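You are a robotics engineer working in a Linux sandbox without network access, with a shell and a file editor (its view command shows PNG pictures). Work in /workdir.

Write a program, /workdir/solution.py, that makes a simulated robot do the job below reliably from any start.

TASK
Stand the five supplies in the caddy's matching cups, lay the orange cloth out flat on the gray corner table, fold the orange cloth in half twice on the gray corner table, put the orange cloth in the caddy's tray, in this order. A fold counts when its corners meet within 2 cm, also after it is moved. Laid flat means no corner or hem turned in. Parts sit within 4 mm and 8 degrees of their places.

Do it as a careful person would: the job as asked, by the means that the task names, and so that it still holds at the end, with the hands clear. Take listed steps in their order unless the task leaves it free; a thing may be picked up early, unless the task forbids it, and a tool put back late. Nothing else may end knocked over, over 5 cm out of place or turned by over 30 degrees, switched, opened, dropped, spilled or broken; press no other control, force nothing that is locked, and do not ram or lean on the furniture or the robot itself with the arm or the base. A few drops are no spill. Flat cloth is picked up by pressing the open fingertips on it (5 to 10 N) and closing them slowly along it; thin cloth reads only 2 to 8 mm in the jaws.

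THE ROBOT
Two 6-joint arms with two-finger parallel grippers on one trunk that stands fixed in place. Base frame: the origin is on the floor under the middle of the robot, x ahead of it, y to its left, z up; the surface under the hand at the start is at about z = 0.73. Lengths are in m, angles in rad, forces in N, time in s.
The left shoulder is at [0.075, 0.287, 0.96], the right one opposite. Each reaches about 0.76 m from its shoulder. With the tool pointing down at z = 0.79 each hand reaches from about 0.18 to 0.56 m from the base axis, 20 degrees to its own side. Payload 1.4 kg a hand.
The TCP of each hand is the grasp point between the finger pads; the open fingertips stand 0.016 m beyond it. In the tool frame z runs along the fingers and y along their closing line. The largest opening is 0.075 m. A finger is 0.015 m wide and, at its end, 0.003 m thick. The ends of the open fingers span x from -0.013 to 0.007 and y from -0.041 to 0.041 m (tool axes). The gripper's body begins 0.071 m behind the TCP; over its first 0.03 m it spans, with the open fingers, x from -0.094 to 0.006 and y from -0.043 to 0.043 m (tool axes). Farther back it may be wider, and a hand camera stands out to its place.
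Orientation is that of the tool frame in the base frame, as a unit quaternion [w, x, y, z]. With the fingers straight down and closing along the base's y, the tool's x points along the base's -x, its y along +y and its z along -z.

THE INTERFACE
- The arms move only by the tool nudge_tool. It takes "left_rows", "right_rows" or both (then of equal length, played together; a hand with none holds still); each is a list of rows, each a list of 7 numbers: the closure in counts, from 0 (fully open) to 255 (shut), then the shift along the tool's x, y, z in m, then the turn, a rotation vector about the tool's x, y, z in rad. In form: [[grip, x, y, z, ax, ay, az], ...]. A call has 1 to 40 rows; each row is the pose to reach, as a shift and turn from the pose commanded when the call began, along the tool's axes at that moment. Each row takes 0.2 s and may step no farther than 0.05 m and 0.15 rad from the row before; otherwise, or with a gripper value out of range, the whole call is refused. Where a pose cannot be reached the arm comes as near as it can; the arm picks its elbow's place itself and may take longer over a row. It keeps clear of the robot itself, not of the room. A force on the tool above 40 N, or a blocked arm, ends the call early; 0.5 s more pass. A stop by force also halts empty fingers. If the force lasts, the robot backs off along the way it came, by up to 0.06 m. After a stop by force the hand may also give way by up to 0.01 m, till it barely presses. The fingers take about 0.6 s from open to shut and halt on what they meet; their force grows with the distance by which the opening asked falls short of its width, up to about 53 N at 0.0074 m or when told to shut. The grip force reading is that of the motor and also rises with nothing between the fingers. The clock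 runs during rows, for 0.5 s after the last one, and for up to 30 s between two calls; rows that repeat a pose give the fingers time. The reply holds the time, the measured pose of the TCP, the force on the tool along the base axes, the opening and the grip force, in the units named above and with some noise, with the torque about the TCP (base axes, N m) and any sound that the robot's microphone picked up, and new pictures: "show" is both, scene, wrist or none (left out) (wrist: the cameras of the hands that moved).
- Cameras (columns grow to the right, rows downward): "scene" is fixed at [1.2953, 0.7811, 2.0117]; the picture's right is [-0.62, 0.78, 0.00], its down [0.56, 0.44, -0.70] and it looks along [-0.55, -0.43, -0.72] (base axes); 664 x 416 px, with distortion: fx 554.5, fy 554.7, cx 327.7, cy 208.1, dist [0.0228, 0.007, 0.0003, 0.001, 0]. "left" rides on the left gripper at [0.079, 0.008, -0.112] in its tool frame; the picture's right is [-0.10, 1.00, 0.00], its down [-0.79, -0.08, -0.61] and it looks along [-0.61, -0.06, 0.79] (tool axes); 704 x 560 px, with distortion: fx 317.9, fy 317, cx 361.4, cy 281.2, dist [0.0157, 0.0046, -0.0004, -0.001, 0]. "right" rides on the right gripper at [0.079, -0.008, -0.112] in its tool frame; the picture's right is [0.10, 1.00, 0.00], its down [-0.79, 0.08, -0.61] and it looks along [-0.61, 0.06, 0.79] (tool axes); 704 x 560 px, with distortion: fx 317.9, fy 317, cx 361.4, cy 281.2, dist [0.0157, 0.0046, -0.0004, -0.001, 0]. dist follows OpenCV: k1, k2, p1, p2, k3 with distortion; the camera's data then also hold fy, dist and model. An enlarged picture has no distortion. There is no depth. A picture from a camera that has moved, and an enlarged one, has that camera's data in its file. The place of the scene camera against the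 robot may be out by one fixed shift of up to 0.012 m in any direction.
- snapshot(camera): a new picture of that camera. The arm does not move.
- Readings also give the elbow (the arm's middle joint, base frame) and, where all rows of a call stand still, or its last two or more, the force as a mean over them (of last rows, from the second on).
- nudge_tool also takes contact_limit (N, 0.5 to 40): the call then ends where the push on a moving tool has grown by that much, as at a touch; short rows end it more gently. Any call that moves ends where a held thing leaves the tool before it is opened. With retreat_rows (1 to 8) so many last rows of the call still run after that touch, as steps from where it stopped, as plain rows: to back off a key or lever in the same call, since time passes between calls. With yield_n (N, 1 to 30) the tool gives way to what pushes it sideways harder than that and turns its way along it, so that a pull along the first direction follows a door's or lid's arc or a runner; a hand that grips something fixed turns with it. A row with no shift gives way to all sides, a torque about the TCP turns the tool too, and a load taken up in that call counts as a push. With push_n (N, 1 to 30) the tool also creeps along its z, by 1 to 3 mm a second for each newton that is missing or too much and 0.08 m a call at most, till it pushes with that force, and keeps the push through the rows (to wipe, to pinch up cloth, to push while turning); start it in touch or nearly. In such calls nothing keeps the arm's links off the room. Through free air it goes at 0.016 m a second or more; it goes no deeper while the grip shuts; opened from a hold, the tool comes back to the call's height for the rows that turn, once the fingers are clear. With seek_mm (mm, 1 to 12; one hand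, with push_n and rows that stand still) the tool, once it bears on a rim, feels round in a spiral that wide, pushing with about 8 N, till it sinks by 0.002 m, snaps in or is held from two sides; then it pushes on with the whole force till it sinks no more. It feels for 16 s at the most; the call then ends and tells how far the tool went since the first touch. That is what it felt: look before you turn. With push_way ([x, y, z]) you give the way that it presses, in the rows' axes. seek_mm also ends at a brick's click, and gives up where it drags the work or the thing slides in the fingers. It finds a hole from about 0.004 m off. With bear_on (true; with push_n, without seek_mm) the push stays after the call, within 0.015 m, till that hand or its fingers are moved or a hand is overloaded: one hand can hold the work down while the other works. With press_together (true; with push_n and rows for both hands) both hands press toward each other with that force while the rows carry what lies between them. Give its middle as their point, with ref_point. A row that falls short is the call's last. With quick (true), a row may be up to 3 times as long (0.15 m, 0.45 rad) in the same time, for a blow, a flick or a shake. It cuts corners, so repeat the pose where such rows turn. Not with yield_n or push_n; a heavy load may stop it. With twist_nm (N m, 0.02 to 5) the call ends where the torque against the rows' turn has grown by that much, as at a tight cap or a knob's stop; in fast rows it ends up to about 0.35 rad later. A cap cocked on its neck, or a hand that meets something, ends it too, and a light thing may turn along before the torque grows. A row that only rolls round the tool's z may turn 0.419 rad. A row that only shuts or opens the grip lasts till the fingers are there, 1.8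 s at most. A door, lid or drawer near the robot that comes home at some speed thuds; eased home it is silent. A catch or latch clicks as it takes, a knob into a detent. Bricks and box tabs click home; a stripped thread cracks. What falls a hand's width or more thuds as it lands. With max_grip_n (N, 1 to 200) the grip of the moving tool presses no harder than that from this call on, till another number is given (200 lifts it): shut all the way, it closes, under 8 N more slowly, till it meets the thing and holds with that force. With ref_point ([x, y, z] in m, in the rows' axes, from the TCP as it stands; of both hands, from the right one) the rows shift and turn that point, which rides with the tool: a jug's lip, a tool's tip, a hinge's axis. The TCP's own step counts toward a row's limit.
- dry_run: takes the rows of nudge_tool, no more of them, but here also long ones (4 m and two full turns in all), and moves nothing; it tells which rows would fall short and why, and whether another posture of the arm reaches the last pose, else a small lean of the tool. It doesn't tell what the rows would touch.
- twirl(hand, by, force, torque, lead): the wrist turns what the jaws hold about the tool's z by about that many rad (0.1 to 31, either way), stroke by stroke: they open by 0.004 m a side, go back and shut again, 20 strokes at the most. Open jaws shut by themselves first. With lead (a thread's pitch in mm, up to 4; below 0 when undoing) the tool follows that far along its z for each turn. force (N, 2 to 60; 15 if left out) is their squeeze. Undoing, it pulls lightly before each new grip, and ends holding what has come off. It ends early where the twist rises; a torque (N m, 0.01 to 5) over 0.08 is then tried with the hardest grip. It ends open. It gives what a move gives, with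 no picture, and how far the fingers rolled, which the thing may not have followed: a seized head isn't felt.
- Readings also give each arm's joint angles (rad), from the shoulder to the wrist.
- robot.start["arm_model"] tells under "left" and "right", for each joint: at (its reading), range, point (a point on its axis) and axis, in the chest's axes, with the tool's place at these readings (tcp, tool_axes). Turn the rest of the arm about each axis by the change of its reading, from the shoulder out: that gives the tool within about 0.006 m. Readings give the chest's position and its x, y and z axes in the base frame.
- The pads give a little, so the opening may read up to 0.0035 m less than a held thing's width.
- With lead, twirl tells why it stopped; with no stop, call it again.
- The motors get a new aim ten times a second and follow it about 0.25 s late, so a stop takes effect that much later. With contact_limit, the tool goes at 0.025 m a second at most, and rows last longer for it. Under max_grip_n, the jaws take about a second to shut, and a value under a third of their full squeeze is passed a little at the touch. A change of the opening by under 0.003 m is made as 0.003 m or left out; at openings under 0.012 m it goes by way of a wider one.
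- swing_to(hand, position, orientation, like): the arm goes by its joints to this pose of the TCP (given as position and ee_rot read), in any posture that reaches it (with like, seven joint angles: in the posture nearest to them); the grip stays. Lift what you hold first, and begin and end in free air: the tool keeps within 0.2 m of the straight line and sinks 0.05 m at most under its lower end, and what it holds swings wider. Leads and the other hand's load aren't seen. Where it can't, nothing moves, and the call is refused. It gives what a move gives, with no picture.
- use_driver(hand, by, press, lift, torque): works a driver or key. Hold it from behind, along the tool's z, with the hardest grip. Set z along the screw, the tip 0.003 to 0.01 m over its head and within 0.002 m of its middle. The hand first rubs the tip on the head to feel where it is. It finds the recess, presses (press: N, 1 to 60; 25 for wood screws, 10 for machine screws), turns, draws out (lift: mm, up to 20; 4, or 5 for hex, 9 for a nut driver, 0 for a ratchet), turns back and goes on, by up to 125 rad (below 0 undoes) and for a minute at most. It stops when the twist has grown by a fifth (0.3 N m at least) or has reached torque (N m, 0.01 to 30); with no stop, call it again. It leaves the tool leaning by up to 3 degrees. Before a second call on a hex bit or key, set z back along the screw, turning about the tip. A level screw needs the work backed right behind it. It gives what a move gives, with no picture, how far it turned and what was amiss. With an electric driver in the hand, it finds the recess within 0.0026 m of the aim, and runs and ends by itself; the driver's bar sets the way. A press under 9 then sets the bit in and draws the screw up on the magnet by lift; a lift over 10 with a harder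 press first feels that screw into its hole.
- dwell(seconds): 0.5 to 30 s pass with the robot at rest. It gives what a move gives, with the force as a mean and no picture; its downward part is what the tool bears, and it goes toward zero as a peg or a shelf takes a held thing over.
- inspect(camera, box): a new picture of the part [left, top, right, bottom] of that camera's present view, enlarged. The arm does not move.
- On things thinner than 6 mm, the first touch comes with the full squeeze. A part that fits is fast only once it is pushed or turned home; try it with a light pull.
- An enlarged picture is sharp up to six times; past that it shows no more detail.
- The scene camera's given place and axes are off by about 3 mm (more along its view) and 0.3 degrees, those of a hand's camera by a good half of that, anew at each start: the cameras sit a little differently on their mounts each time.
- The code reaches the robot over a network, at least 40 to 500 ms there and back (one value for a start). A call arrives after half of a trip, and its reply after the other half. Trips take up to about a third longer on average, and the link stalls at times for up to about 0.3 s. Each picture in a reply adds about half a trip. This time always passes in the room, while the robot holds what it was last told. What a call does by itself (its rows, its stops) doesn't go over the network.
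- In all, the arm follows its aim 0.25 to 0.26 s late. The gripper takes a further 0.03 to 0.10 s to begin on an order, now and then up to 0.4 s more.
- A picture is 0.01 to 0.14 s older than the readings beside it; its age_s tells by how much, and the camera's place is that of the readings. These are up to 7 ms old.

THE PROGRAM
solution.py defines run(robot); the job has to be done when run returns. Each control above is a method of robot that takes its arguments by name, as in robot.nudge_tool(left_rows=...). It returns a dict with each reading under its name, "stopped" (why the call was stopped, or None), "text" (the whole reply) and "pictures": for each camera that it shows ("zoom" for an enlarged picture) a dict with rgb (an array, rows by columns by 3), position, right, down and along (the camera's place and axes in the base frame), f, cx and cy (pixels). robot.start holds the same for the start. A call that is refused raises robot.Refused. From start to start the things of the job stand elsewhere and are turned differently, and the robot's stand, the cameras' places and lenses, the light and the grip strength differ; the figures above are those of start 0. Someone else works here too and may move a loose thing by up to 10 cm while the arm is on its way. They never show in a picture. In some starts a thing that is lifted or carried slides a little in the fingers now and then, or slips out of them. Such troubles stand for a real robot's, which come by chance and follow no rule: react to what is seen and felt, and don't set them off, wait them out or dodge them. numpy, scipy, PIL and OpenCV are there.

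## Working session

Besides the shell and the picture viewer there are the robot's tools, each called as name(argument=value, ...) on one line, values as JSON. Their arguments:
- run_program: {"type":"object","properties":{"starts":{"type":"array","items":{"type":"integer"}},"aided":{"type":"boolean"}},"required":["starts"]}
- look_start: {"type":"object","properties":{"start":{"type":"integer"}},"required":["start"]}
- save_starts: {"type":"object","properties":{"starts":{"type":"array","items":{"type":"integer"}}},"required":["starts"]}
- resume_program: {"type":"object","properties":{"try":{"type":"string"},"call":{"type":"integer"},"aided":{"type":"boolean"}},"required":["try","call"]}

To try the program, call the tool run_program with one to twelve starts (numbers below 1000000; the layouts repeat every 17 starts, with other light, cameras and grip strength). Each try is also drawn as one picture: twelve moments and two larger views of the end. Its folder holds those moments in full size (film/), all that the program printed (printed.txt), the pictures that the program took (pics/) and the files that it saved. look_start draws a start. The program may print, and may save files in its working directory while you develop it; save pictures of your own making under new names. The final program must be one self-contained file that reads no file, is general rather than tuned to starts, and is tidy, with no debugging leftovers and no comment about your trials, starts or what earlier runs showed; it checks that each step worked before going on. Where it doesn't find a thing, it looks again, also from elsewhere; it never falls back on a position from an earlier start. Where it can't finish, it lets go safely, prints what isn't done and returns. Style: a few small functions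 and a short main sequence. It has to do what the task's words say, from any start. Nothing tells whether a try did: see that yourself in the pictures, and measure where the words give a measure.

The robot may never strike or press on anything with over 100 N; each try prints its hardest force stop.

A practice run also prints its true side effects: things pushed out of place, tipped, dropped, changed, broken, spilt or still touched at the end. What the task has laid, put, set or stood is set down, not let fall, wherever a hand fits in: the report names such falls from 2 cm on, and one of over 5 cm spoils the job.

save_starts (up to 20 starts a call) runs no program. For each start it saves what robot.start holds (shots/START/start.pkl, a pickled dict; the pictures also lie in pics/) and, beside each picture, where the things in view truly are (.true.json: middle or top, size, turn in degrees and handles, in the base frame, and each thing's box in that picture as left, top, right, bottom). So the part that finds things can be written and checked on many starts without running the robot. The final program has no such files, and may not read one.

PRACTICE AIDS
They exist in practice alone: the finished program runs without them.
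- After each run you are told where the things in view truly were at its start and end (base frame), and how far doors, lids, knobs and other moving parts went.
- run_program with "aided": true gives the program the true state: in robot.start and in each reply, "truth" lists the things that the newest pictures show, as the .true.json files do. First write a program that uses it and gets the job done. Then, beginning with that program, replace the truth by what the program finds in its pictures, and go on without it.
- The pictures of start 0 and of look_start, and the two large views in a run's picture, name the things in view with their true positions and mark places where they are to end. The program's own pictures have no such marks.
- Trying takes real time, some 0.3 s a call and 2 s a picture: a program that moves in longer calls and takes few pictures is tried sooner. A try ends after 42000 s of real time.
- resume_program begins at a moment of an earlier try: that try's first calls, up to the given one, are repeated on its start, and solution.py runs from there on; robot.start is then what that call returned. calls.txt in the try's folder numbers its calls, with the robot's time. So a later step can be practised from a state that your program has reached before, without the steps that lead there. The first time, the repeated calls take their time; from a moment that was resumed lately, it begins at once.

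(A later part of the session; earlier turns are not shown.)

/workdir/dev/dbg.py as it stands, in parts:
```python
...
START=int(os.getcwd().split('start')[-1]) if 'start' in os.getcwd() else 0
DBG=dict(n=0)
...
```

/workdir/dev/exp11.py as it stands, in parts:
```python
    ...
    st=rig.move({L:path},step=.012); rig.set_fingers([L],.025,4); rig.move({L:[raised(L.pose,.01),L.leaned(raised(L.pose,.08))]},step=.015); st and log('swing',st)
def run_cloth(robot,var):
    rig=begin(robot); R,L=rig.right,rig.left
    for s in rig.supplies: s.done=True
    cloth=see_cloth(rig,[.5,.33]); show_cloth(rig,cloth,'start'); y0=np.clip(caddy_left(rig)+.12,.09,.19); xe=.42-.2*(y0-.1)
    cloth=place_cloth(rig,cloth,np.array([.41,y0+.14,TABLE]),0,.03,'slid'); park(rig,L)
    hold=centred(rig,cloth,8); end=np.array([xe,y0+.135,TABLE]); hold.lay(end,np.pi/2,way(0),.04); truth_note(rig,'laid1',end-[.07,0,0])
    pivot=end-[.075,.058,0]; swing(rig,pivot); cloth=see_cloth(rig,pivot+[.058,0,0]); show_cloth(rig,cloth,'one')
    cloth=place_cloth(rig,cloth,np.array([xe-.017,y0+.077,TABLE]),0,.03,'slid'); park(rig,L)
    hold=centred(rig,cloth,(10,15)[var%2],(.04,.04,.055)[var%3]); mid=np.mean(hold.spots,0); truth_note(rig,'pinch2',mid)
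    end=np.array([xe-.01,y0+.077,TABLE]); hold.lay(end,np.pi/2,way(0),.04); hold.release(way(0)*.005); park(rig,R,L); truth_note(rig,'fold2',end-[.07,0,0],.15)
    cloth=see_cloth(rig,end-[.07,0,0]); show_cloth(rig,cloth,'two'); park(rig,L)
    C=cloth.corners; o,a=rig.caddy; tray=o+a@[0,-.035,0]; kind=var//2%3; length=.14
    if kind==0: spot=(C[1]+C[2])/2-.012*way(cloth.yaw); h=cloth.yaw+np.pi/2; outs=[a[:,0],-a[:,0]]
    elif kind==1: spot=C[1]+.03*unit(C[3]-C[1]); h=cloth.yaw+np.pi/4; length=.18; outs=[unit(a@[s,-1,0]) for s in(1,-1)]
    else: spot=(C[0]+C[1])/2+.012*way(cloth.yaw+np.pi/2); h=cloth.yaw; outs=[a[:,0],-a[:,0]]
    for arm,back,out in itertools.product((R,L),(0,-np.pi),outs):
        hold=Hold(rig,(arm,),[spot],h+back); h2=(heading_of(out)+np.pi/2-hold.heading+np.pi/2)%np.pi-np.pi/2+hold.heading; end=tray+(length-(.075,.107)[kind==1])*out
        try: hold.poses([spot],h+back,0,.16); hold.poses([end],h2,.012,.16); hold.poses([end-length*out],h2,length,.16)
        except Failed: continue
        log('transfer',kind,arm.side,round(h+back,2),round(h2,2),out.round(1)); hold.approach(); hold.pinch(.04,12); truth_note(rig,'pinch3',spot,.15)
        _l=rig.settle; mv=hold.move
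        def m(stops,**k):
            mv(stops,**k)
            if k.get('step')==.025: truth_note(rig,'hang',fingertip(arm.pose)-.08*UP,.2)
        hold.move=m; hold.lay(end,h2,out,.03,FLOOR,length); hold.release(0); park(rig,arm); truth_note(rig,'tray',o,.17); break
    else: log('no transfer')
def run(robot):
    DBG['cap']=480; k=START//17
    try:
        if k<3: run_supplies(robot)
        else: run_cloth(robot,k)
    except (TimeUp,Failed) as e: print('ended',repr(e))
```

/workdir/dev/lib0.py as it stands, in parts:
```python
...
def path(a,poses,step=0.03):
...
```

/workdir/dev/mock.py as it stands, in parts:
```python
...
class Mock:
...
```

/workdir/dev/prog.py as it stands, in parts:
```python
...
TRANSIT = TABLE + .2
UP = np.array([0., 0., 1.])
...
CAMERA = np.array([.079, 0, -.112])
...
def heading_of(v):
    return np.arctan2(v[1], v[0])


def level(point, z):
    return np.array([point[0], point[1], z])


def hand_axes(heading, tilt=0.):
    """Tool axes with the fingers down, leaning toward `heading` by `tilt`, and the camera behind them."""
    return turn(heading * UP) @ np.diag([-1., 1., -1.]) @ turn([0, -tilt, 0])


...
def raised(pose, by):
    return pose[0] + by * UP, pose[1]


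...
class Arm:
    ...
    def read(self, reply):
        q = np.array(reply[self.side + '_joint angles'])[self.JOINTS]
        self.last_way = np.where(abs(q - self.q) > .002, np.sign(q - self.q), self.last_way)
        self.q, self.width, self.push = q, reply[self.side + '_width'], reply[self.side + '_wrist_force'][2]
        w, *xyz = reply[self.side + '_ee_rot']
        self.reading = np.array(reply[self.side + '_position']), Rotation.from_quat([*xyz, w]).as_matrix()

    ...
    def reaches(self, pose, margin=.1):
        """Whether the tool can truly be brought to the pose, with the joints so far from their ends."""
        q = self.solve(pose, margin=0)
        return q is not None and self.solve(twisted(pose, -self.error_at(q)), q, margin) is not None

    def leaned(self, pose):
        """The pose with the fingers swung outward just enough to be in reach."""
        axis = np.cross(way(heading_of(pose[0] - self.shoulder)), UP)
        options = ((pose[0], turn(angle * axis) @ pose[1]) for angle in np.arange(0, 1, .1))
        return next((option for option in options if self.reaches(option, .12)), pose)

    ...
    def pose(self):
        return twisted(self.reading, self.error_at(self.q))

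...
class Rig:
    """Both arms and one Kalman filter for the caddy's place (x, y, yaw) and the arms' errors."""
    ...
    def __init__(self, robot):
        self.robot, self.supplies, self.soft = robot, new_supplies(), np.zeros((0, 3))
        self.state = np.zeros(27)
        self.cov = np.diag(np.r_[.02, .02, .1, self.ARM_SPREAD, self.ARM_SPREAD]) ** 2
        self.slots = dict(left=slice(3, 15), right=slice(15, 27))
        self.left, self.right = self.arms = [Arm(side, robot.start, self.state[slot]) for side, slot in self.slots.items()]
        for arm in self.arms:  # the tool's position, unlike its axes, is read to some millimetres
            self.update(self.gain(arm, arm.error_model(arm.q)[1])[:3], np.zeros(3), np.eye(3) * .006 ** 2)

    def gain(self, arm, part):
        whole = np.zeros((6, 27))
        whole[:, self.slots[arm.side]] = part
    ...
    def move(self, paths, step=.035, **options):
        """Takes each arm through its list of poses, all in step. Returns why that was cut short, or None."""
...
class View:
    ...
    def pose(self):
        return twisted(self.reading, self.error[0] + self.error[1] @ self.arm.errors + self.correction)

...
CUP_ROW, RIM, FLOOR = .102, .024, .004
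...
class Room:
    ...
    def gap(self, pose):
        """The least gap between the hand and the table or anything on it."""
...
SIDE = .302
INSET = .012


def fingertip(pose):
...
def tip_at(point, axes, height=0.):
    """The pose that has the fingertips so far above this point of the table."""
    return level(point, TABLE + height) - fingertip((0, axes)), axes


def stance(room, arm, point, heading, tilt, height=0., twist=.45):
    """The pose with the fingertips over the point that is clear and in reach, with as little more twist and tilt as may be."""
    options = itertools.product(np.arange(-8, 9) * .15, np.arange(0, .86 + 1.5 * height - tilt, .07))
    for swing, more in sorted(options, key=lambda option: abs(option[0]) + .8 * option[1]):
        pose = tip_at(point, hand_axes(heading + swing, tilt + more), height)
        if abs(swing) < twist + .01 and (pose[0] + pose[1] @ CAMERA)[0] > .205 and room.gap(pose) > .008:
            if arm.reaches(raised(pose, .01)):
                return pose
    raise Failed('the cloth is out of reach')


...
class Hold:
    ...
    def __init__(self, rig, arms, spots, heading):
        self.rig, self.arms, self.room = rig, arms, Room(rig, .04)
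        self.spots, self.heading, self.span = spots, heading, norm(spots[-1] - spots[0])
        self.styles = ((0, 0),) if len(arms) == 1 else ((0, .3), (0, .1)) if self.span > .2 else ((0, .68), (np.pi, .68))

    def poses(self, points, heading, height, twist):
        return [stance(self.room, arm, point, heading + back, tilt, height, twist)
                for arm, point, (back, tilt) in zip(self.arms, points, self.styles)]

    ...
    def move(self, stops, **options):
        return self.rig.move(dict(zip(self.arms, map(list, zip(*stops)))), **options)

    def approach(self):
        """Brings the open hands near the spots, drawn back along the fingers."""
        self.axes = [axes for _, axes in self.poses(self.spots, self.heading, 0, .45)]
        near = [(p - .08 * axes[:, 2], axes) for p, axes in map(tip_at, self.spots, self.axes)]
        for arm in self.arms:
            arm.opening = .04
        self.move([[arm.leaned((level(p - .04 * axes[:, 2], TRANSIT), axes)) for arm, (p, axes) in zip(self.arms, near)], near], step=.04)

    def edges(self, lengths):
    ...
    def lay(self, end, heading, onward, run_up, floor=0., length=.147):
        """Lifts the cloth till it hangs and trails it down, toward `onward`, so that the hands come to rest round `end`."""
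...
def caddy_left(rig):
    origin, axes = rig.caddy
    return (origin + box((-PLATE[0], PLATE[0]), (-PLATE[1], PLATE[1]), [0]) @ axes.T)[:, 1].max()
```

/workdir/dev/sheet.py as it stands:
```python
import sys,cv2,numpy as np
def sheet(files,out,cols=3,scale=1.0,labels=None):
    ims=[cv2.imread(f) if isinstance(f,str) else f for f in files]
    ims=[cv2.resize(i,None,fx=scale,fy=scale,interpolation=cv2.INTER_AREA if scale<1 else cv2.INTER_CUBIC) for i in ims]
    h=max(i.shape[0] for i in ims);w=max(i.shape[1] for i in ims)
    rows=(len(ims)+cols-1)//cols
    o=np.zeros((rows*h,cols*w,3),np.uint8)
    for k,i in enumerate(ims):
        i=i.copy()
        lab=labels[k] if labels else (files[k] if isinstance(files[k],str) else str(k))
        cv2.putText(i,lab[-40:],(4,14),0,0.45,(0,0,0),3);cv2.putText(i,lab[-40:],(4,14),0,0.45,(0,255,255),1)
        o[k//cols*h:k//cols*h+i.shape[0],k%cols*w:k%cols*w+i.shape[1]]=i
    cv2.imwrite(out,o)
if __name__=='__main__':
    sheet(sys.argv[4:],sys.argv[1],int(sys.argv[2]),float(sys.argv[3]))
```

```bash
cd /workdir; cat > dev/x3.py <<'E'
import sys,time; sys.path[:0]=['dev']
from prog import *; from mock import Mock
np.set_printoptions(suppress=True,precision=2,linewidth=200)
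rig=Rig(Mock(0)); print(rig.right.limits.T, rig.left.limits.T)
for arm,h in (rig.right,np.pi/2),(rig.left,-np.pi/2):
  for tilt in .5,.68:
    print(arm.side,tilt,'rows y, cols x=.20...46, heights 0 | .08 | .18 ; digit = least twist/.15')
    for y in np.arange(.06,.25,.04) if arm is rig.right else np.arange(.2,.38,.05):
        o=[]
        for z in 0,.08,.18:
            o.append(''.join(next((str(abs(k)) if k>=0 else 'abcdefgh'[-k-1] for k in sorted(range(-6,7),key=abs) if arm.reaches(raised(tip_at((x,y),hand_axes(h+.15*k,tilt),z),.01))),'.') for x in np.arange(.2,.47,.02)))
        print('%.2f'%y,*o)
for k in range(17):
    t=Mock(k).T['green caddy']; rig.state[:3]=*t['centre'][:2],np.radians(t['yaw']); o,a=rig.caddy; T=Mock(k).T['gray corner table']['top']
    print(k,(o+a@[0,-.035,0])[:2],round(t['yaw']),'left %.2f'%caddy_left(rig),'edge %.2f'%(T[0]-.29),end=' | ')
E
python dev/x3.py
```

```text
[[-2.58 -1.54  0.38 -1.54  0.03 -2.06]
 [ 3.02  2.06  3.05  1.54  3.11  2.06]] [[-2.58 -1.54  0.38 -1.54  0.03 -2.06]
 [ 3.02  2.06  3.05  1.54  3.11  2.06]]
right 0.5 rows y, cols x=.20...46, heights 0 | .08 | .18 ; digit = least twist/.15
0.06 00000000000000 00000000000000 0000000000000a
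0.10 00000000000000 00000000000000 000000000000ad
0.14 0000000000000a 000000000000ac 0000000000a...
0.18 00000000000a.. 0000000000ad.. 00000000c.....
0.22 000000000c.... 0000000ac..... 0000a.........
right 0.68 rows y, cols x=.20...46, heights 0 | .08 | .18 ; digit = least twist/.15
0.06 00000000000000 00000000000000 00000000000000
0.10 00000000000000 00000000000000 00000000000000
0.14 00000000000000 00000000000000 0000000000000a
0.18 00000000000000 0000000000000a 00000000000ac.
0.22 000000000000b. 00000000000ac. 00000000ab....
left 0.5 rows y, cols x=.20...46, heights 0 | .08 | .18 ; digit = least twist/.15
0.20 00000000000000 00000000000000 00000000000000
0.25 00000000000000 00000000000000 00000000000000
0.30 00000000000000 00000000000000 00000000000000
0.35 22211110000000 22211110000000 22211110000001
left 0.68 rows y, cols x=.20...46, heights 0 | .08 | .18 ; digit = least twist/.15
0.20 00000000000000 00000000000000 00000000000000
0.25 00000000000000 00000000000000 00000000000000
0.30 22111100000000 22111100000000 22111100000000
0.35 43322221111110 43322221111110 43322221111111
0 [ 0.35 -0.14] -97 left -0.02 edge 0.17 | 1 [ 0.4  -0.21] -76 left -0.07 edge 0.24 | 2 [ 0.33 -0.25] -72 left -0.10 edge 0.17 | 3 [ 0.3  -0.24] -78 left -0.10 edge 0.13 | 4 [ 0.4  -0.09] -71 left 0.07 edge 0.20 | 5 [ 0.33 -0.17] -87 left -0.06 edge 0.17 | 6 [ 0.38 -0.06] -111 left 0.07 edge 0.20 | 7 [ 0.33 -0.13] -70 left 0.03 edge 0.17 | 8 [ 0.31 -0.19] -96 left -0.07 edge 0.13 | 9 [ 0.34 -0.14] -68 left 0.02 edge 0.17 | 10 [ 0.35 -0.23] -94 left -0.12 edge 0.17 | 11 [ 0.29 -0.18] -94 left -0.07 edge 0.13 | 12 [ 0.43 -0.19] -77 left -0.05 edge 0.24 | 13 [ 0.33 -0.29] -89 left -0.18 edge 0.17 | 14 [ 0.31 -0.21] -102 left -0.08 edge 0.13 | 15 [ 0.38 -0.18] -91 left -0.07 edge 0.20 | 16 [ 0.44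 -0.14] -84 left -0.02 edge 0.24 | 
```

```bash
cd /workdir; python - <<'E'
p='src/f_cloth.py'; s=open(p).read()
s=s.replace('''        if abs(swing) < twist + .01 and (pose[0] + pose[1] @ CAMERA)[0] > .205 and room.gap(pose) > .008:
''','''        x, _, z = pose[0] + pose[1] @ CAMERA
        if abs(swing) < twist + .01 and (x > .205 or z > .9) and room.gap(pose) > .008:
''')
s=s.replace('''        near = [(p - .08 * axes[:, 2], axes) for p, axes in map(tip_at, self.spots, self.axes)]
        for arm in self.arms:
            arm.opening = .04
        self.move([[arm.leaned((level(p - .04 * axes[:, 2], TRANSIT), axes)) for arm, (p, axes) in zip(self.arms, near)], near], step=.04)
''','''        for arm in self.arms:
            arm.opening = .04
        near = [spot - .08 * axes[:, 2] for spot, axes in zip(self.spots, self.axes)]
        self.move([self.poses(near, self.heading, height, 1.2) for height in (.19, .07)], step=.04)
''').replace("((0, .68), (np.pi, .68))","((0, FACING), (np.pi, FACING))").replace("INSET = .012\n","INSET = .012\nFACING = .68\n")
open(p,'w').write(s)
p='dev/exp11.py'; s=open(p).read()
s=s.replace("for arm,back,out in itertools.product((R,L),(0,-np.pi),outs):","for arm,back,out,side in itertools.product((R,L),(0,-np.pi),outs,(1,-1)):").replace("h2=(heading_of(out)+np.pi/2-hold.heading+np.pi/2)%np.pi-np.pi/2+hold.heading;","h2=heading_of(side*np.cross(UP,out));")
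s=s.replace("outs=[a[:,0],-a[:,0]]","outs=[a[:,0],-a[:,0],-a[:,1]]").replace("DBG['cap']=480; k=START//17","k=START//17; DBG['cap']=600 if k<3 else 450")
s=s.replace("def run_cloth(robot,var):\n","def run_cloth(robot,var):\n    global FACING; FACING=(.68,.55)[START%2]\n")
s=s.replace("hold.lay(end,h2,out,.03,FLOOR,length)","hold.lay(end,h2,out,.03 if abs(out@a[:,0])>.9 else .012,FLOOR,length)")
open(p,'w').write(s)
E
dev/mk.sh; cat dev/prog.py dev/dbg.py dev/sup.py dev/exp11.py > solution.py; python dev/lint.py solution.py; (python dev/sim.py 105 106 108 109 110 111 113 > /tmp/a.txt 2>&1 &  python dev/sim.py 138 141 149 151 165 172 183 192 >/tmp/b.txt 2>&1; wait); cat /tmp/a.txt /tmp/b.txt | cut -c1-260
```

```text
105 3 tray t 155 short [] 0 ['transfer 0 right 1.57 0.21 [ 0.2 -1.   0. ]']
106 4 tray t 153 short [] 0 ['transfer 0 right 1.57 0.33 [ 0.3 -0.9  0. ]']
108 6 tray t 155 short [] 0 ['transfer 0 right 1.57 -0.37 [-0.4 -0.9  0. ]']
109 7 tray t 151 short [] 0 ['transfer 0 right 1.57 0.35 [ 0.3 -0.9  0. ]']
110 8 tray t 152 short [] 0 ['transfer 0 right 1.57 -0.1 [-0.1 -1.   0. ]']
111 9 tray t 152 short [] 0 ['transfer 0 right 1.57 0.38 [ 0.4 -0.9  0. ]']
113 11 tray t 155 short [] 0 ['transfer 0 right 1.57 -0.07 [ 0.1  1.  -0. ]']
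138 2 tray t 155 short [] 0 ['transfer 1 right 0.79 -0.47 [-0.5 -0.9  0. ]']
141 5 tray t 153 short [] 0 ['transfer 1 right 0.79 -0.73 [-0.7 -0.7  0. ]']
149 13 tray t 158 short [] 0 ['transfer 1 right 0.79 -0.77 [-0.7 -0.7  0. ]']
151 15 tray t 154 short [] 0 ['transfer 1 right 0.79 -0.8 [-0.7 -0.7  0. ]']
165 12 tray t 152 short [] 0 ['transfer 1 right 0.79 -0.56 [-0.5 -0.8  0. ]']
172 2 tray t 153 short [] 0 ['transfer 2 right 0.0 0.31 [ 0.3 -1.   0. ]']
183 13 tray t 155 short [] 0 ['transfer 2 right 0.0 0.02 [ 0. -1.  0.]']
192 5 tray t 150 short [] 0 ['transfer 2 right 0.0 0.05 [ 0.1 -1.   0. ]']
```

run_program(starts=[4,1,102,106,122,126,141,165,183,189], aided=true)

```text
start 4: the program ran to its end; ended at 336 s after 506 calls; force stops 0; side effects: none; picture: runs/018_start4/film.png
truly, at the start (base frame, m): green caddy middle [0.433, -0.077, 0.742], turned -71.0 degrees; alcohol bottle middle [0.362, -0.584, 0.748], turned 0.0 degrees; glue stick middle [0.442, -0.556, 0.743], turned -178.0 degrees; grease jar middle [0.257, -0.513, 0.758], turned 166.0 degrees; needle tube middle [0.36, -0.433, 0.773], turned -87.0 degrees; oil bottle middle [0.433, -0.389, 0.771], turned -87.0 degrees; orange cloth middle [0.574, 0.335, 0.731], its own corners [[0.425, 0.499, 0.731], [0.411, 0.197, 0.731], [0.714, 0.177, 0.731], [0.728, 0.479, 0.733]], 100% lying open; gray corner table top [0.491, -0.12, 0.73], turned -90.0 degrees; caddy's tray top [0.4, -0.088, 0.734], turned -71.0 degrees; supplies board middle [0.361, -0.433, 0.736], turned -87.0 degrees; teal t-shirt middle [0.564, -0.625, 0.772], its own corners (two of the hem, then the upper outer ends) [[0.469, -0.635, 0.732], [0.586, -0.613, 0.731], [0.47, -0.7, 0.74], [0.488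, -0.562, 0.733]], the middle of its top edge [0.648, -0.678, 0.74], 11% lying open
truly, at the end (base frame, m): green caddy middle [0.433, -0.077, 0.742], turned -71.0 degrees; alcohol bottle middle [0.359, -0.581, 0.748], turned -1.0 degrees; glue stick middle [0.446, -0.555, 0.743], turned -177.0 degrees; grease jar middle [0.535, -0.055, 0.756], turned -134.0 degrees; needle tube middle [0.548, -0.098, 0.771], turned 22.0 degrees; oil bottle middle [0.56, -0.13, 0.769], turned -180.0 degrees; orange cloth middle [0.574, 0.335, 0.731], its own corners [[0.425, 0.499, 0.731], [0.411, 0.197, 0.731], [0.714, 0.177, 0.731], [0.728, 0.479, 0.733]], 100% lying open; gray corner table top [0.491, -0.12, 0.73], turned -90.0 degrees; caddy's tray top [0.4, -0.088, 0.734], turned -71.0 degrees; supplies board middle [0.359, -0.433, 0.736], turned -87.0 degrees; teal t-shirt middle [0.564, -0.625, 0.772], its own corners (two of the hem, then the upper outer ends) [[0.469, -0.635, 0.732], [0.586, -0.613, 0.731], [0.47, -0.7, 0.74], [0.488, -0.562, 0.733]], the middle of its top edge [0.648, -0.678, 0.74], 11% lying open
not in their cups: alcohol bottle, glue stick

start 1: the program ran to its end; ended at 513 s after 301 calls; force stops 0; side effects: none; picture: runs/018_start1/film.png
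truly, at the start (base frame, m): green caddy middle [0.437, -0.204, 0.742], turned -76.0 degrees; alcohol bottle middle [0.362, -0.483, 0.783], turned -87.0 degrees; glue stick middle [0.363, -0.407, 0.778], turned -93.0 degrees; grease jar middle [0.413, -0.549, 0.756], turned -146.0 degrees; needle tube middle [0.436, -0.451, 0.773], turned -93.0 degrees; oil bottle middle [0.513, -0.415, 0.771], turned -93.0 degrees; orange cloth middle [0.563, 0.342, 0.731], its own corners [[0.365, 0.441, 0.731], [0.461, 0.155, 0.731], [0.751, 0.246, 0.731], [0.655, 0.532, 0.733]], 100% lying open; gray corner table top [0.526, -0.156, 0.73], turned -90.0 degrees; caddy's tray top [0.403, -0.212, 0.734], turned -76.0 degrees; supplies board middle [0.436, -0.451, 0.736], turned -93.0 degrees; teal t-shirt middle [0.6, -0.661, 0.772], its own corners (two of the hem, then the upper outer ends) [[0.504, -0.671, 0.732], [0.621, -0.648, 0.731], [0.505, -0.735, 0.74], [0.523, -0.597, 0.733]], the middle of its top edge [0.683, -0.713, 0.74], 11% lying open
truly, at the end (base frame, m): green caddy middle [0.437, -0.204, 0.742], turned -76.0 degrees; alcohol bottle middle [0.514, -0.097, 0.781], turned -159.0 degrees; glue stick middle [0.527, -0.142, 0.776], turned -95.0 degrees; grease jar middle [0.538, -0.191, 0.756], turned -62.0 degrees; needle tube middle [0.549, -0.234, 0.771], turned -4.0 degrees; oil bottle middle [0.557, -0.268, 0.769], turned -84.0 degrees; orange cloth middle [0.563, 0.342, 0.731], its own corners [[0.365, 0.441, 0.731], [0.461, 0.155, 0.731], [0.751, 0.246, 0.731], [0.655, 0.532, 0.733]], 100% lying open; gray corner table top [0.526, -0.156, 0.73], turned -90.0 degrees; caddy's tray top [0.403, -0.212, 0.734], turned -76.0 degrees; supplies board middle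 [0.434, -0.449, 0.736], turned -93.0 degrees
not in their cups: alcohol bottle

start 102: the program ran to its end; ended at 301 s after 168 calls; force stops 0; side effects: none; picture: runs/018_start102/film.png
truly, at the start (base frame, m): green caddy middle [0.383, -0.144, 0.742], turned -97.0 degrees; alcohol bottle middle [0.412, -0.538, 0.748], turned -1.0 degrees; glue stick middle [0.354, -0.466, 0.778], turned -104.0 degrees; grease jar middle [0.279, -0.436, 0.758], turned -84.0 degrees; needle tube middle [0.349, -0.388, 0.773], turned -84.0 degrees; oil bottle middle [0.42, -0.341, 0.771], turned -84.0 degrees; orange cloth middle [0.554, 0.382, 0.731], its own corners [[0.41, 0.551, 0.731], [0.387, 0.249, 0.731], [0.689, 0.22, 0.731], [0.709, 0.519, 0.714]], 100% lying open; gray corner table top [0.456, -0.085, 0.73], turned -90.0 degrees; caddy's tray top [0.348, -0.14, 0.734], turned -97.0 degrees; supplies board middle [0.349, -0.388, 0.736], turned -84.0 degrees; teal t-shirt middle [0.529, -0.59, 0.772], its own corners (two of the hem, then the upper outer ends) [[0.434, -0.6, 0.732], [0.55, -0.577, 0.731], [0.434, -0.664, 0.74], [0.452, -0.527, 0.733]], the middle of its top edge [0.613, -0.642, 0.74], 11% lying open
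truly, at the end (base frame, m): green caddy middle [0.383, -0.144, 0.742], turned -97.0 degrees; alcohol bottle middle [0.412, -0.538, 0.748], turned -1.0 degrees; glue stick middle [0.354, -0.466, 0.778], turned -104.0 degrees; grease jar middle [0.279, -0.436, 0.758], turned -84.0 degrees; needle tube middle [0.349, -0.388, 0.773], turned -84.0 degrees; oil bottle middle [0.42, -0.341, 0.771], turned -84.0 degrees; orange cloth middle [0.335, -0.106, 0.751], its own corners [[0.406, -0.067, 0.736], [0.392, -0.059, 0.739], [0.312, 0.005, 0.749], [0.394, -0.016, 0.743]], 27% lying open; gray corner table top [0.456, -0.085, 0.73], turned -90.0 degrees; caddy's tray top [0.348, -0.14, 0.734], turned -97.0 degrees; supplies board middle [0.349, -0.388, 0.736], turned -84.0 degrees; teal t-shirt middle [0.529, -0.59, 0.772], its own corners (two of the hem, then the upper outer ends) [[0.434, -0.6, 0.732], [0.55, -0.577, 0.731], [0.434, -0.664, 0.74], [0.452, -0.527, 0.733]], the middle of its top edge [0.613, -0.642, 0.74], 11% lying open

start 106: the program ran to its end; ended at 318 s after 165 calls; force stops 0; side effects: none; picture: runs/018_start106/film.png
truly, at the start (base frame, m): green caddy middle [0.433, -0.077, 0.742], turned -71.0 degrees; alcohol bottle middle [0.362, -0.584, 0.748], turned 0.0 degrees; glue stick middle [0.442, -0.556, 0.743], turned -178.0 degrees; grease jar middle [0.257, -0.513, 0.758], turned 166.0 degrees; needle tube middle [0.36, -0.433, 0.773], turned -87.0 degrees; oil bottle middle [0.433, -0.389, 0.771], turned -87.0 degrees; orange cloth middle [0.574, 0.335, 0.731], its own corners [[0.425, 0.499, 0.731], [0.411, 0.197, 0.731], [0.714, 0.177, 0.731], [0.728, 0.479, 0.733]], 100% lying open; gray corner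 table top [0.491, -0.12, 0.73], turned -90.0 degrees; caddy's tray top [0.4, -0.088, 0.734], turned -71.0 degrees; supplies board middle [0.361, -0.433, 0.736], turned -87.0 degrees; teal t-shirt middle [0.564, -0.625, 0.772], its own corners (two of the hem, then the upper outer ends) [[0.469, -0.635, 0.732], [0.586, -0.613, 0.731], [0.47, -0.7, 0.74], [0.488, -0.562, 0.733]], the middle of its top edge [0.648, -0.678, 0.74], 11% lying open
truly, at the end (base frame, m): green caddy middle [0.433, -0.077, 0.742], turned -71.0 degrees; alcohol bottle middle [0.362, -0.584, 0.748], turned 0.0 degrees; glue stick middle [0.442, -0.556, 0.743], turned -178.0 degrees; grease jar middle [0.257, -0.513, 0.758], turned 166.0 degrees; needle tube middle [0.36, -0.433, 0.773], turned -87.0 degrees; oil bottle middle [0.433, -0.389, 0.771], turned -87.0 degrees; orange cloth middle [0.384, -0.051, 0.746], its own corners [[0.399, 0.01, 0.737], [0.449, -0.049, 0.735], [0.373, 0.084, 0.731], [0.333, 0.071, 0.732]], 34% lying open; gray corner table top [0.491, -0.12, 0.73], turned -90.0 degrees; caddy's tray top [0.4, -0.088, 0.734], turned -71.0 degrees; supplies board middle [0.361, -0.433, 0.736], turned -87.0 degrees; teal t-shirt middle [0.564, -0.625, 0.772], its own corners (two of the hem, then the upper outer ends) [[0.469, -0.635, 0.732], [0.586, -0.613, 0.731], [0.47, -0.7, 0.74], [0.488, -0.562, 0.733]], the middle of its top edge [0.648, -0.678, 0.74], 11% lying open

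start 122: the program ran to its end; ended at 284 s after 170 calls; force stops 0; side effects: none; picture: runs/018_start122/film.png
truly, at the start (base frame, m): green caddy middle [0.33, -0.234, 0.742], turned -78.0 degrees; alcohol bottle middle [0.491, -0.486, 0.748], turned -91.0 degrees; glue stick middle [0.31, -0.553, 0.778], turned -151.0 degrees; grease jar middle [0.21, -0.584, 0.756], turned 16.0 degrees; needle tube middle [0.299, -0.495, 0.773], turned -94.0 degrees; oil bottle middle [0.336, -0.634, 0.74], turned -4.0 degrees; orange cloth middle [0.435, 0.264, 0.731], its own corners [[0.356, 0.471, 0.731], [0.233, 0.195, 0.731], [0.508, 0.066, 0.731], [0.63, 0.342, 0.733]], 100% lying open; gray corner table top [0.42, -0.191, 0.73], turned -90.0 degrees; caddy's tray top [0.296, -0.241, 0.734], turned -78.0 degrees; supplies board middle [0.299, -0.495, 0.736], turned -94.0 degrees; teal t-shirt middle [0.493, -0.696, 0.772], its own corners (two of the hem, then the upper outer ends) [[0.398, -0.706, 0.732], [0.515, -0.683, 0.731], [0.399, -0.77, 0.74], [0.417, -0.633, 0.733]], the middle of its top edge [0.577, -0.749, 0.74], 11% lying open
truly, at the end (base frame, m): green caddy middle [0.33, -0.234, 0.742], turned -78.0 degrees; alcohol bottle middle [0.491, -0.486, 0.748], turned -91.0 degrees; glue stick middle [0.31, -0.553, 0.778], turned -151.0 degrees; grease jar middle [0.21, -0.584, 0.756], turned 16.0 degrees; needle tube middle [0.299, -0.495, 0.773], turned -94.0 degrees; oil bottle middle [0.336, -0.634, 0.74], turned -4.0 degrees; orange cloth middle [0.276, -0.23, 0.748], its own corners [[0.3, -0.175, 0.735], [0.309, -0.17, 0.742], [0.284, -0.117, 0.731], [0.293, -0.187, 0.736]], 28% lying open; gray corner table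 top [0.42, -0.191, 0.73], turned -90.0 degrees; caddy's tray top [0.296, -0.241, 0.734], turned -78.0 degrees; supplies board middle [0.299, -0.495, 0.736], turned -94.0 degrees; teal t-shirt middle [0.493, -0.696, 0.772], its own corners (two of the hem, then the upper outer ends) [[0.398, -0.706, 0.732], [0.515, -0.683, 0.731], [0.399, -0.77, 0.74], [0.417, -0.633, 0.733]], the middle of its top edge [0.577, -0.749, 0.74], 11% lying open

start 126: the program ran to its end; ended at 312 s after 171 calls; force stops 0; side effects: none; picture: runs/018_start126/film.png
truly, at the start (base frame, m): green caddy middle [0.366, -0.118, 0.742], turned -70.0 degrees; alcohol bottle middle [0.396, -0.557, 0.777], turned -10.0 degrees; glue stick middle [0.458, -0.519, 0.778], turned -8.0 degrees; grease jar middle [0.238, -0.557, 0.752], turned 30.0 degrees; needle tube middle [0.364, -0.444, 0.773], turned -102.0 degrees; oil bottle middle [0.344, -0.509, 0.771], turned -2.0 degrees; orange cloth middle [0.465, 0.316, 0.731], its own corners [[0.301, 0.465, 0.731], [0.315, 0.163, 0.731], [0.619, 0.172, 0.731], [0.604, 0.474, 0.733]], 100% lying open; gray corner table top [0.456, -0.156, 0.73], turned -90.0 degrees; caddy's tray top [0.333, -0.13, 0.734], turned -70.0 degrees; supplies board middle [0.364, -0.444, 0.736], turned -102.0 degrees
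truly, at the end (base frame, m): green caddy middle [0.366, -0.118, 0.742], turned -70.0 degrees; alcohol bottle middle [0.396, -0.557, 0.777], turned -10.0 degrees; glue stick middle [0.458, -0.519, 0.778], turned -8.0 degrees; grease jar middle [0.238, -0.557, 0.752], turned 30.0 degrees; needle tube middle [0.364, -0.444, 0.773], turned -102.0 degrees; oil bottle middle [0.344, -0.509, 0.771], turned -2.0 degrees; orange cloth middle [0.314, -0.145, 0.747], its own corners [[0.313, -0.062, 0.736], [0.328, -0.054, 0.735], [0.288, -0.048, 0.736], [0.276, -0.058, 0.736]], 23% lying open; gray corner table top [0.456, -0.156, 0.73], turned -90.0 degrees; caddy's tray top [0.333, -0.13, 0.734], turned -70.0 degrees; supplies board middle [0.364, -0.444, 0.736], turned -102.0 degrees; teal t-shirt middle [0.529, -0.661, 0.772], its own corners (two of the hem, then the upper outer ends) [[0.434, -0.671, 0.732], [0.55, -0.648, 0.731], [0.434, -0.735, 0.74], [0.452, -0.597, 0.733]], the middle of its top edge [0.613, -0.713, 0.74], 11% lying open

start 141: the program ran to its end; ended at 307 s after 165 calls; force stops 0; side effects: none; picture: runs/018_start141/film.png
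truly, at the start (base frame, m): green caddy middle [0.367, -0.172, 0.742], turned -87.0 degrees; alcohol bottle middle [0.51, -0.393, 0.748], turned -82.0 degrees; glue stick middle [0.253, -0.408, 0.778], turned -87.0 degrees; grease jar middle [0.258, -0.488, 0.758], turned -87.0 degrees; needle tube middle [0.33, -0.444, 0.773], turned -87.0 degrees; oil bottle middle [0.318, -0.507, 0.771], turned 61.0 degrees; orange cloth middle [0.467, 0.307, 0.731], its own corners [[0.262, 0.392, 0.731], [0.379, 0.113, 0.731], [0.661, 0.224, 0.731], [0.545, 0.503, 0.733]], 100% lying open; gray corner table top [0.456, -0.156, 0.73], turned -90.0 degrees; caddy's tray top [0.332, -0.174, 0.734], turned -87.0 degrees; supplies board middle [0.33, -0.444, 0.736], turned -87.0 degrees; teal t-shirt middle [0.529, -0.661, 0.772], its own corners (two of the hem, then the upper outer ends) [[0.434, -0.671, 0.732], [0.55, -0.648, 0.731], [0.434, -0.735, 0.74], [0.452, -0.597, 0.733]], the middle of its top edge [0.613, -0.713, 0.74], 11% lying open
truly, at the end (base frame, m): green caddy middle [0.367, -0.172, 0.742], turned -87.0 degrees; alcohol bottle middle [0.51, -0.393, 0.748], turned -82.0 degrees; glue stick middle [0.253, -0.408, 0.778], turned -87.0 degrees; grease jar middle [0.258, -0.488, 0.758], turned -87.0 degrees; needle tube middle [0.33, -0.444, 0.773], turned -87.0 degrees; oil bottle middle [0.318, -0.507, 0.771], turned 61.0 degrees; orange cloth middle [0.313, -0.163, 0.745], its own corners [[0.41, -0.102, 0.74], [0.393, -0.113, 0.737], [0.321, -0.072, 0.758], [0.326, -0.072, 0.755]], 28% lying open; gray corner table top [0.456, -0.156, 0.73], turned -90.0 degrees; caddy's tray top [0.332, -0.174, 0.734], turned -87.0 degrees; supplies board middle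 [0.33, -0.444, 0.736], turned -87.0 degrees; teal t-shirt middle [0.529, -0.661, 0.772], its own corners (two of the hem, then the upper outer ends) [[0.434, -0.671, 0.732], [0.55, -0.648, 0.731], [0.434, -0.735, 0.74], [0.452, -0.597, 0.733]], the middle of its top edge [0.613, -0.713, 0.74], 11% lying open

start 165: the program ran to its end; ended at 334 s after 166 calls; force stops 0; side effects: none; picture: runs/018_start165/film.png
truly, at the start (base frame, m): green caddy middle [0.464, -0.186, 0.742], turned -77.0 degrees; alcohol bottle middle [0.369, -0.441, 0.783], turned -170.0 degrees; glue stick middle [0.429, -0.555, 0.778], turned 1.0 degrees; grease jar middle [0.289, -0.508, 0.758], turned 99.0 degrees; needle tube middle [0.414, -0.47, 0.773], turned -107.0 degrees; oil bottle middle [0.358, -0.53, 0.771], turned 106.0 degrees; orange cloth middle [0.534, 0.31, 0.731], its own corners [[0.38, 0.469, 0.731], [0.376, 0.167, 0.731], [0.679, 0.157, 0.731], [0.683, 0.459, 0.733]], 100% lying open; gray corner table top [0.526, -0.156, 0.73], turned -90.0 degrees; caddy's tray top [0.43, -0.194, 0.734], turned -77.0 degrees; supplies board middle [0.414, -0.47, 0.736], turned -107.0 degrees
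truly, at the end (base frame, m): green caddy middle [0.464, -0.186, 0.742], turned -77.0 degrees; alcohol bottle middle [0.369, -0.441, 0.783], turned -170.0 degrees; glue stick middle [0.429, -0.555, 0.778], turned 1.0 degrees; grease jar middle [0.289, -0.508, 0.758], turned 99.0 degrees; needle tube middle [0.414, -0.47, 0.773], turned -107.0 degrees; oil bottle middle [0.358, -0.53, 0.771], turned 106.0 degrees; orange cloth middle [0.411, -0.199, 0.752], its own corners [[0.493, -0.174, 0.737], [0.491, -0.143, 0.736], [0.353, -0.14, 0.735], [0.409, -0.137, 0.766]], 26% lying open; gray corner table top [0.526, -0.156, 0.73], turned -90.0 degrees; caddy's tray top [0.43, -0.194, 0.734], turned -77.0 degrees; supplies board middle [0.414, -0.47, 0.736], turned -107.0 degrees

start 183: the program ran to its end; ended at 285 s after 167 calls; force stops 0; side effects: none; picture: runs/018_start183/film.png
truly, at the start (base frame, m): green caddy middle [0.367, -0.285, 0.742], turned -89.0 degrees; alcohol bottle middle [0.394, -0.625, 0.777], turned 161.0 degrees; glue stick middle [0.289, -0.628, 0.772], turned 164.0 degrees; grease jar middle [0.463, -0.501, 0.758], turned -62.0 degrees; needle tube middle [0.348, -0.511, 0.773], turned -95.0 degrees; oil bottle middle [0.492, -0.6, 0.74], turned 85.0 degrees; orange cloth middle [0.539, 0.247, 0.731], its own corners [[0.405, 0.424, 0.731], [0.364, 0.125, 0.731], [0.664, 0.077, 0.731], [0.705, 0.376, 0.723]], 100% lying open; gray corner table top [0.456, -0.226, 0.73], turned -90.0 degrees; caddy's tray top [0.332, -0.285, 0.734], turned -89.0 degrees; supplies board middle [0.348, -0.511, 0.736], turned -95.0 degrees; teal t-shirt middle [0.529, -0.731, 0.772], its own corners (two of the hem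, then the upper outer ends) [[0.434, -0.741, 0.732], [0.55, -0.719, 0.731], [0.434, -0.806, 0.74], [0.452, -0.668, 0.733]], the middle of its top edge [0.613, -0.784, 0.74], 11% lying open
truly, at the end (base frame, m): green caddy middle [0.367, -0.285, 0.742], turned -89.0 degrees; alcohol bottle middle [0.394, -0.625, 0.777], turned 161.0 degrees; glue stick middle [0.289, -0.628, 0.772], turned 164.0 degrees; grease jar middle [0.463, -0.501, 0.758], turned -62.0 degrees; needle tube middle [0.348, -0.511, 0.773], turned -95.0 degrees; oil bottle middle [0.492, -0.6, 0.74], turned 85.0 degrees; orange cloth middle [0.354, -0.286, 0.746], its own corners [[0.351, -0.14, 0.763], [0.314, -0.161, 0.764], [0.279, -0.334, 0.735], [0.348, -0.313, 0.735]], 37% lying open; gray corner table top [0.456, -0.226, 0.73], turned -90.0 degrees; caddy's tray top [0.332, -0.285, 0.734], turned -89.0 degrees; supplies board middle [0.348, -0.511, 0.736], turned -95.0 degrees

start 189: the program ran to its end; ended at 314 s after 169 calls; force stops 0; side effects: none; picture: runs/018_start189/film.png
truly, at the start (base frame, m): green caddy middle [0.367, -0.24, 0.742], turned -72.0 degrees; alcohol bottle middle [0.32, -0.617, 0.783], turned 25.0 degrees; glue stick middle [0.296, -0.568, 0.778], turned 34.0 degrees; grease jar middle [0.224, -0.615, 0.756], turned 144.0 degrees; needle tube middle [0.34, -0.543, 0.773], turned -102.0 degrees; oil bottle middle [0.422, -0.52, 0.771], turned -102.0 degrees; orange cloth middle [0.479, 0.28, 0.731], its own corners [[0.323, 0.438, 0.731], [0.322, 0.136, 0.731], [0.626, 0.129, 0.731], [0.626, 0.431, 0.733]], 100% lying open; gray corner table top [0.456, -0.226, 0.73], turned -90.0 degrees; caddy's tray top [0.333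, -0.251, 0.734], turned -72.0 degrees; supplies board middle [0.34, -0.543, 0.736], turned -102.0 degrees; teal t-shirt middle [0.529, -0.731, 0.772], its own corners (two of the hem, then the upper outer ends) [[0.434, -0.741, 0.732], [0.55, -0.719, 0.731], [0.434, -0.806, 0.74], [0.452, -0.668, 0.733]], the middle of its top edge [0.613, -0.784, 0.74], 11% lying open
truly, at the end (base frame, m): green caddy middle [0.367, -0.24, 0.742], turned -72.0 degrees; alcohol bottle middle [0.32, -0.617, 0.783], turned 25.0 degrees; glue stick middle [0.296, -0.568, 0.778], turned 34.0 degrees; grease jar middle [0.224, -0.615, 0.756], turned 144.0 degrees; needle tube middle [0.34, -0.543, 0.773], turned -102.0 degrees; oil bottle middle [0.422, -0.52, 0.771], turned -102.0 degrees; orange cloth middle [0.341, -0.22, 0.744], its own corners [[0.343, -0.086, 0.731], [0.286, -0.188, 0.746], [0.242, -0.212, 0.746], [0.328, -0.096, 0.74]], 36% lying open; gray corner table top [0.456, -0.226, 0.73], turned -90.0 degrees; caddy's tray top [0.333, -0.251, 0.734], turned -72.0 degrees; supplies board middle [0.34, -0.543, 0.736], turned -102.0 degrees
```

```bash
cd /workdir; for s in 102 106 122 126 141 165 183 189; do echo == $s; cut -c1-170 runs/018_start$s/log.txt | grep -v -E '^[0-9]+ (tray|hang)' | sed 's/sides //; s/area [0-9.]* //'; done
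```

```text
== 102
63 start [302,256,312,301] gaps [302,300,303,301,432,420] 0.732 mid [558,392] yaw -8
87 slid[410,245] [302,296,302,298] gaps [302,301,304,302,431,424] 0.733 mid [423,246] yaw 2
119  hover [-14,-3] 298 [-3,4] 303 pinched [[-128,133],[-132,133]] off [-8,-9]
130 laid1 ([303,301,14,12,313,291],0.76) [0.0018,0.0021]
160 one [293,155,300,160] gaps [303,301,14,12,312,291] 0.747 mid [416,142] yaw 12
181 slid[402,182] [296,152,298,160] gaps [303,301,15,13,313,291] 0.747 mid [408,172] yaw 1
216  hover [-28,32] 322 [0,2] 298 pinched [[None,154],[-140,95]] off [-5,-6]
216 pinch2 ([227,260,20,28,245,243],0.762) [0.0033,0.0018]
241 fold2 ([74,64,20,30,93,45],0.758) [0.0255,0.0246]
251 two [126,148,135,212] gaps [74,64,20,30,93,45] 0.758 mid [360,199] yaw 20
254 transfer 0 right 1.92 -0.14 [-0.1 -1.   0. ]
278 pinch3 ([73,64,22,31,94,44],0.766) [0.0,0.0018]
== 106
68 start [301,301,313,303] gaps [302,302,303,303,432,424] 0.733 mid [575,333] yaw -4
93 slid[410,323] [302,300,302,300] gaps [303,302,304,304,433,424] 0.733 mid [430,330] yaw -0
124  hover [2,3] 305 [-1,1] 306 pinched [[-133,130],[-134,135]] off [-2,-3]
137 laid1 ([303,303,10,10,311,295],0.757) [0.0022,0.0022]
169 one [288,147,305,149] gaps [303,301,10,10,311,293] 0.745 mid [398,234] yaw 13
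192 slid[386,260] [296,148,308,150] gaps [302,301,11,10,311,292] 0.745 mid [390,257] yaw 0
224 MOVE False fell short
226  hover [-2,22] 303 [2,6] 304 pinched [[None,None],[-133,130]] off [18,12]
226 pinch2 ([241,263,44,12,275,229],0.796) [0.0022,0.0018]
246 MOVE True fell short
250 fold2 ([21,18,39,16,28,20],0.756) [0.0245,0.0252]
262 two [137,145,156,151] gaps [21,18,39,16,28,20] 0.756 mid [342,237] yaw -8
266 transfer 0 right 1.42 0.32 [ 0.3 -0.9  0. ]
295 MOVE False fell short
295 pinch3 ([81,21,102,15,31,82],0.845) [0.0,0.0022]
== 122
61 start [296,294,308,309] gaps [302,301,303,302,432,423] 0.733 mid [437,275] yaw -25
83 slid[410,230] [300,306,306,300] gaps [300,302,303,302,431,422] 0.733 mid [409,234] yaw 0
111  hover [-5,-1] 302 [-9,4] 307 pinched [[-135,135],[-135,136]] off [-1,2]
121 laid1 ([303,301,13,13,314,290],0.753) [0.0021,0.0021]
159 one [292,154,299,161] gaps [302,301,16,13,313,290] 0.746 mid [435,139] yaw 9
178 slid[405,167] [298,152,300,158] gaps [303,302,16,12,314,291] 0.746 mid [414,165] yaw 3
206  hover [-11,22] 319 [-4,-7] 311 pinched [[None,None],[-150,None]] off [3,-4]
206 pinch2 ([270,290,26,10,292,269],0.758) [0.0021,0.0021]
224 MOVE True fell short
229 fold2 ([36,15,75,122,110,88],0.77) [0.0252,0.0255]
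238 two [136,158,148,191] gaps [36,15,75,122,110,88] 0.77 mid [345,143] yaw 1
240 transfer 0 right 1.59 0.21 [ 0.2 -1.   0. ]
265 pinch3 ([38,14,77,125,113,89],0.774) [0.0,0.0021]
== 126
66 start [300,300,306,298] gaps [302,302,304,303,432,424] 0.733 mid [465,314] yaw 2
89 slid[410,283] [302,298,308,298] gaps [303,301,303,303,432,423] 0.733 mid [432,283] yaw 0
121  hover [0,-3] 303 [0,5] 307 pinched [[None,133],[-128,138]] off [-2,-6]
134 laid1 ([303,302,6,7,307,298],0.753) [0.002,0.002]
170 one [292,145,305,149] gaps [303,302,6,6,307,297] 0.744 mid [406,190] yaw 12
193 slid[394,220] [296,146,306,146] gaps [301,300,6,6,306,295] 0.744 mid [411,210] yaw 1
228  hover [-2,10] 310 [-3,3] 305 pinched [[None,161],[-135,None]] off [3,0]
228 pinch2 ([265,266,3,7,268,263],0.762) [0.0023,0.0023]
250 fold2 ([26,15,5,21,31,11],0.762) [0.0252,0.0252]
261 two [143,132,162,145] gaps [26,15,5,21,31,11] 0.762 mid [349,200] yaw 1
264 transfer 0 right 1.59 0.35 [ 0.3 -0.9  0. ]
290 pinch3 ([12,13,14,21,26,14],0.786) [0.0,0.0023]
== 141
62 start [304,302,309,300] gaps [302,302,303,303,432,423] 0.733 mid [472,311] yaw 22
84 slid[410,230] [300,300,306,298] gaps [303,301,300,303,430,422] 0.733 mid [421,228] yaw 0
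115  hover [-4,-11] 295 [-8,7] 308 pinched [[-135,134],[-131,137]] off [-1,-3]
126 laid1 ([303,302,13,13,314,291],0.753) [0.0027,0.0023]
165 one [284,146,312,145] gaps [302,300,14,12,313,290] 0.747 mid [430,139] yaw 12
186 slid[405,167] [290,145,314,144] gaps [303,302,14,12,314,291] 0.747 mid [420,162] yaw 2
228  hover [-11,6] 304 [-3,0] 312 pinched [[-147,147],[-134,None]] off [0,-6]
228 pinch2 ([260,270,15,9,273,257],0.757) [0.0091,0.0038]
243 MOVE True fell short
247 fold2 ([15,8,66,75,81,60],0.761) [0.0255,0.0247]
257 two [140,152,150,186] gaps [15,8,66,75,81,60] 0.761 mid [360,150] yaw -4
260 transfer 1 right 0.72 -0.74 [-0.7 -0.7  0. ]
286 pinch3 ([15,9,72,76,83,67],0.767) [0.0,0.0042]
== 165
69 start [298,300,304,298] gaps [302,302,303,303,432,423] 0.733 mid [529,316] yaw -2
95 slid[410,230] [298,296,302,298] gaps [302,300,304,302,430,423] 0.733 mid [422,226] yaw -0
130  hover [2,-5] 301 [-5,3] 302 pinched [[-136,134],[-125,131]] off [-1,-8]
142 laid1 ([303,302,9,9,310,295],0.756) [0.002,0.002]
180 one [292,148,301,155] gaps [302,301,12,9,310,294] 0.745 mid [423,141] yaw 9
204 slid[405,167] [294,150,298,156] gaps [304,302,12,10,311,295] 0.745 mid [414,163] yaw 1
236 MOVE True fell short
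238  hover [-8,16] 312 [1,-3] 302 pinched [[-112,None],[-123,126]] off [33,28]
238 pinch2 ([251,281,52,13,286,248],0.808) [0.002,0.0018]
261 fold2 ([52,102,179,207,231,168],0.772) [0.0252,0.025]
273 two [139,169,140,277] gaps [52,102,179,207,231,168] 0.772 mid [352,126] yaw -6
277 transfer 1 right 0.68 -0.56 [-0.5 -0.8  0. ]
305 pinch3 ([58,101,164,201,221,157],0.777) [0.0,0.0024]
== 183
54 start [298,287,300,299] gaps [301,301,303,303,433,423] 0.732 mid [544,254] yaw -9
76 slid[410,230] [300,298,304,298] gaps [303,301,304,304,432,424] 0.733 mid [431,232] yaw 0
110  hover [7,-4] 304 [-4,1] 306 pinched [[-133,139],[-125,133]] off [-5,-7]
119 laid1 ([300,287,13,40,311,277],0.755) [0.0018,0.002]
147 one [289,154,310,151] gaps [302,284,15,35,314,272] 0.747 mid [423,135] yaw 11
167 slid[405,167] [294,152,312,148] gaps [303,284,14,36,314,273] 0.746 mid [413,161] yaw 1
208  hover [-2,25] 311 [2,4] 308 pinched [[None,130],[-126,131]] off [26,16]
208 pinch2 ([259,270,42,33,291,241],0.799) [0.002,0.002]
223 MOVE True fell short
227 fold2 ([6,81,181,200,188,194],0.769) [0.0253,0.0245]
241 two [175,160,153,216] gaps [6,81,181,200,188,194] 0.769 mid [332,105] yaw -15
246 transfer 2 right -0.26 0.01 [ 0. -1.  0.]
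268 pinch3 ([6,82,207,202,213,196],0.765) [0.0,0.0035]
== 189
69 start [304,302,312,306] gaps [302,302,304,303,432,423] 0.733 mid [479,287] yaw 0
92 slid[410,230] [302,310,310,306] gaps [303,302,303,304,432,424] 0.733 mid [420,237] yaw 0
127  hover [-4,3] 307 [-9,7] 312 pinched [[-138,140],[-130,143]] off [-5,-2]
139 laid1 ([303,302,7,8,310,295],0.751) [0.0018,0.0022]
169 one [296,154,315,151] gaps [303,301,7,9,310,294] 0.745 mid [424,129] yaw 12
192 slid[405,167] [296,158,314,152] gaps [303,302,9,9,311,294] 0.745 mid [413,161] yaw 1
227  hover [-6,23] 313 [-1,-1] 316 pinched [[-142,None],[-134,None]] off [1,-3]
227 pinch2 ([256,260,11,8,267,249],0.763) [0.0029,0.0029]
248 MOVE True fell short
253 fold2 ([25,16,11,16,33,9],0.752) [0.0252,0.0248]
264 two [139,146,154,186] gaps [25,16,11,16,33,9] 0.752 mid [367,168] yaw 13
267 transfer 2 right 0.23 0.33 [ 0.3 -0.9  0. ]
289 pinch3 ([49,20,18,17,37,33],0.774) [0.0,0.0018]
```

```bash
cd /workdir; python dev/sheet.py pics/s.png 4 0.48 $(for s in 102 122 126 165; do ls runs/018_start$s/z*_{laid1,pinch2,fold2,tray}.jpg; done)
```

```text
(no output)
```

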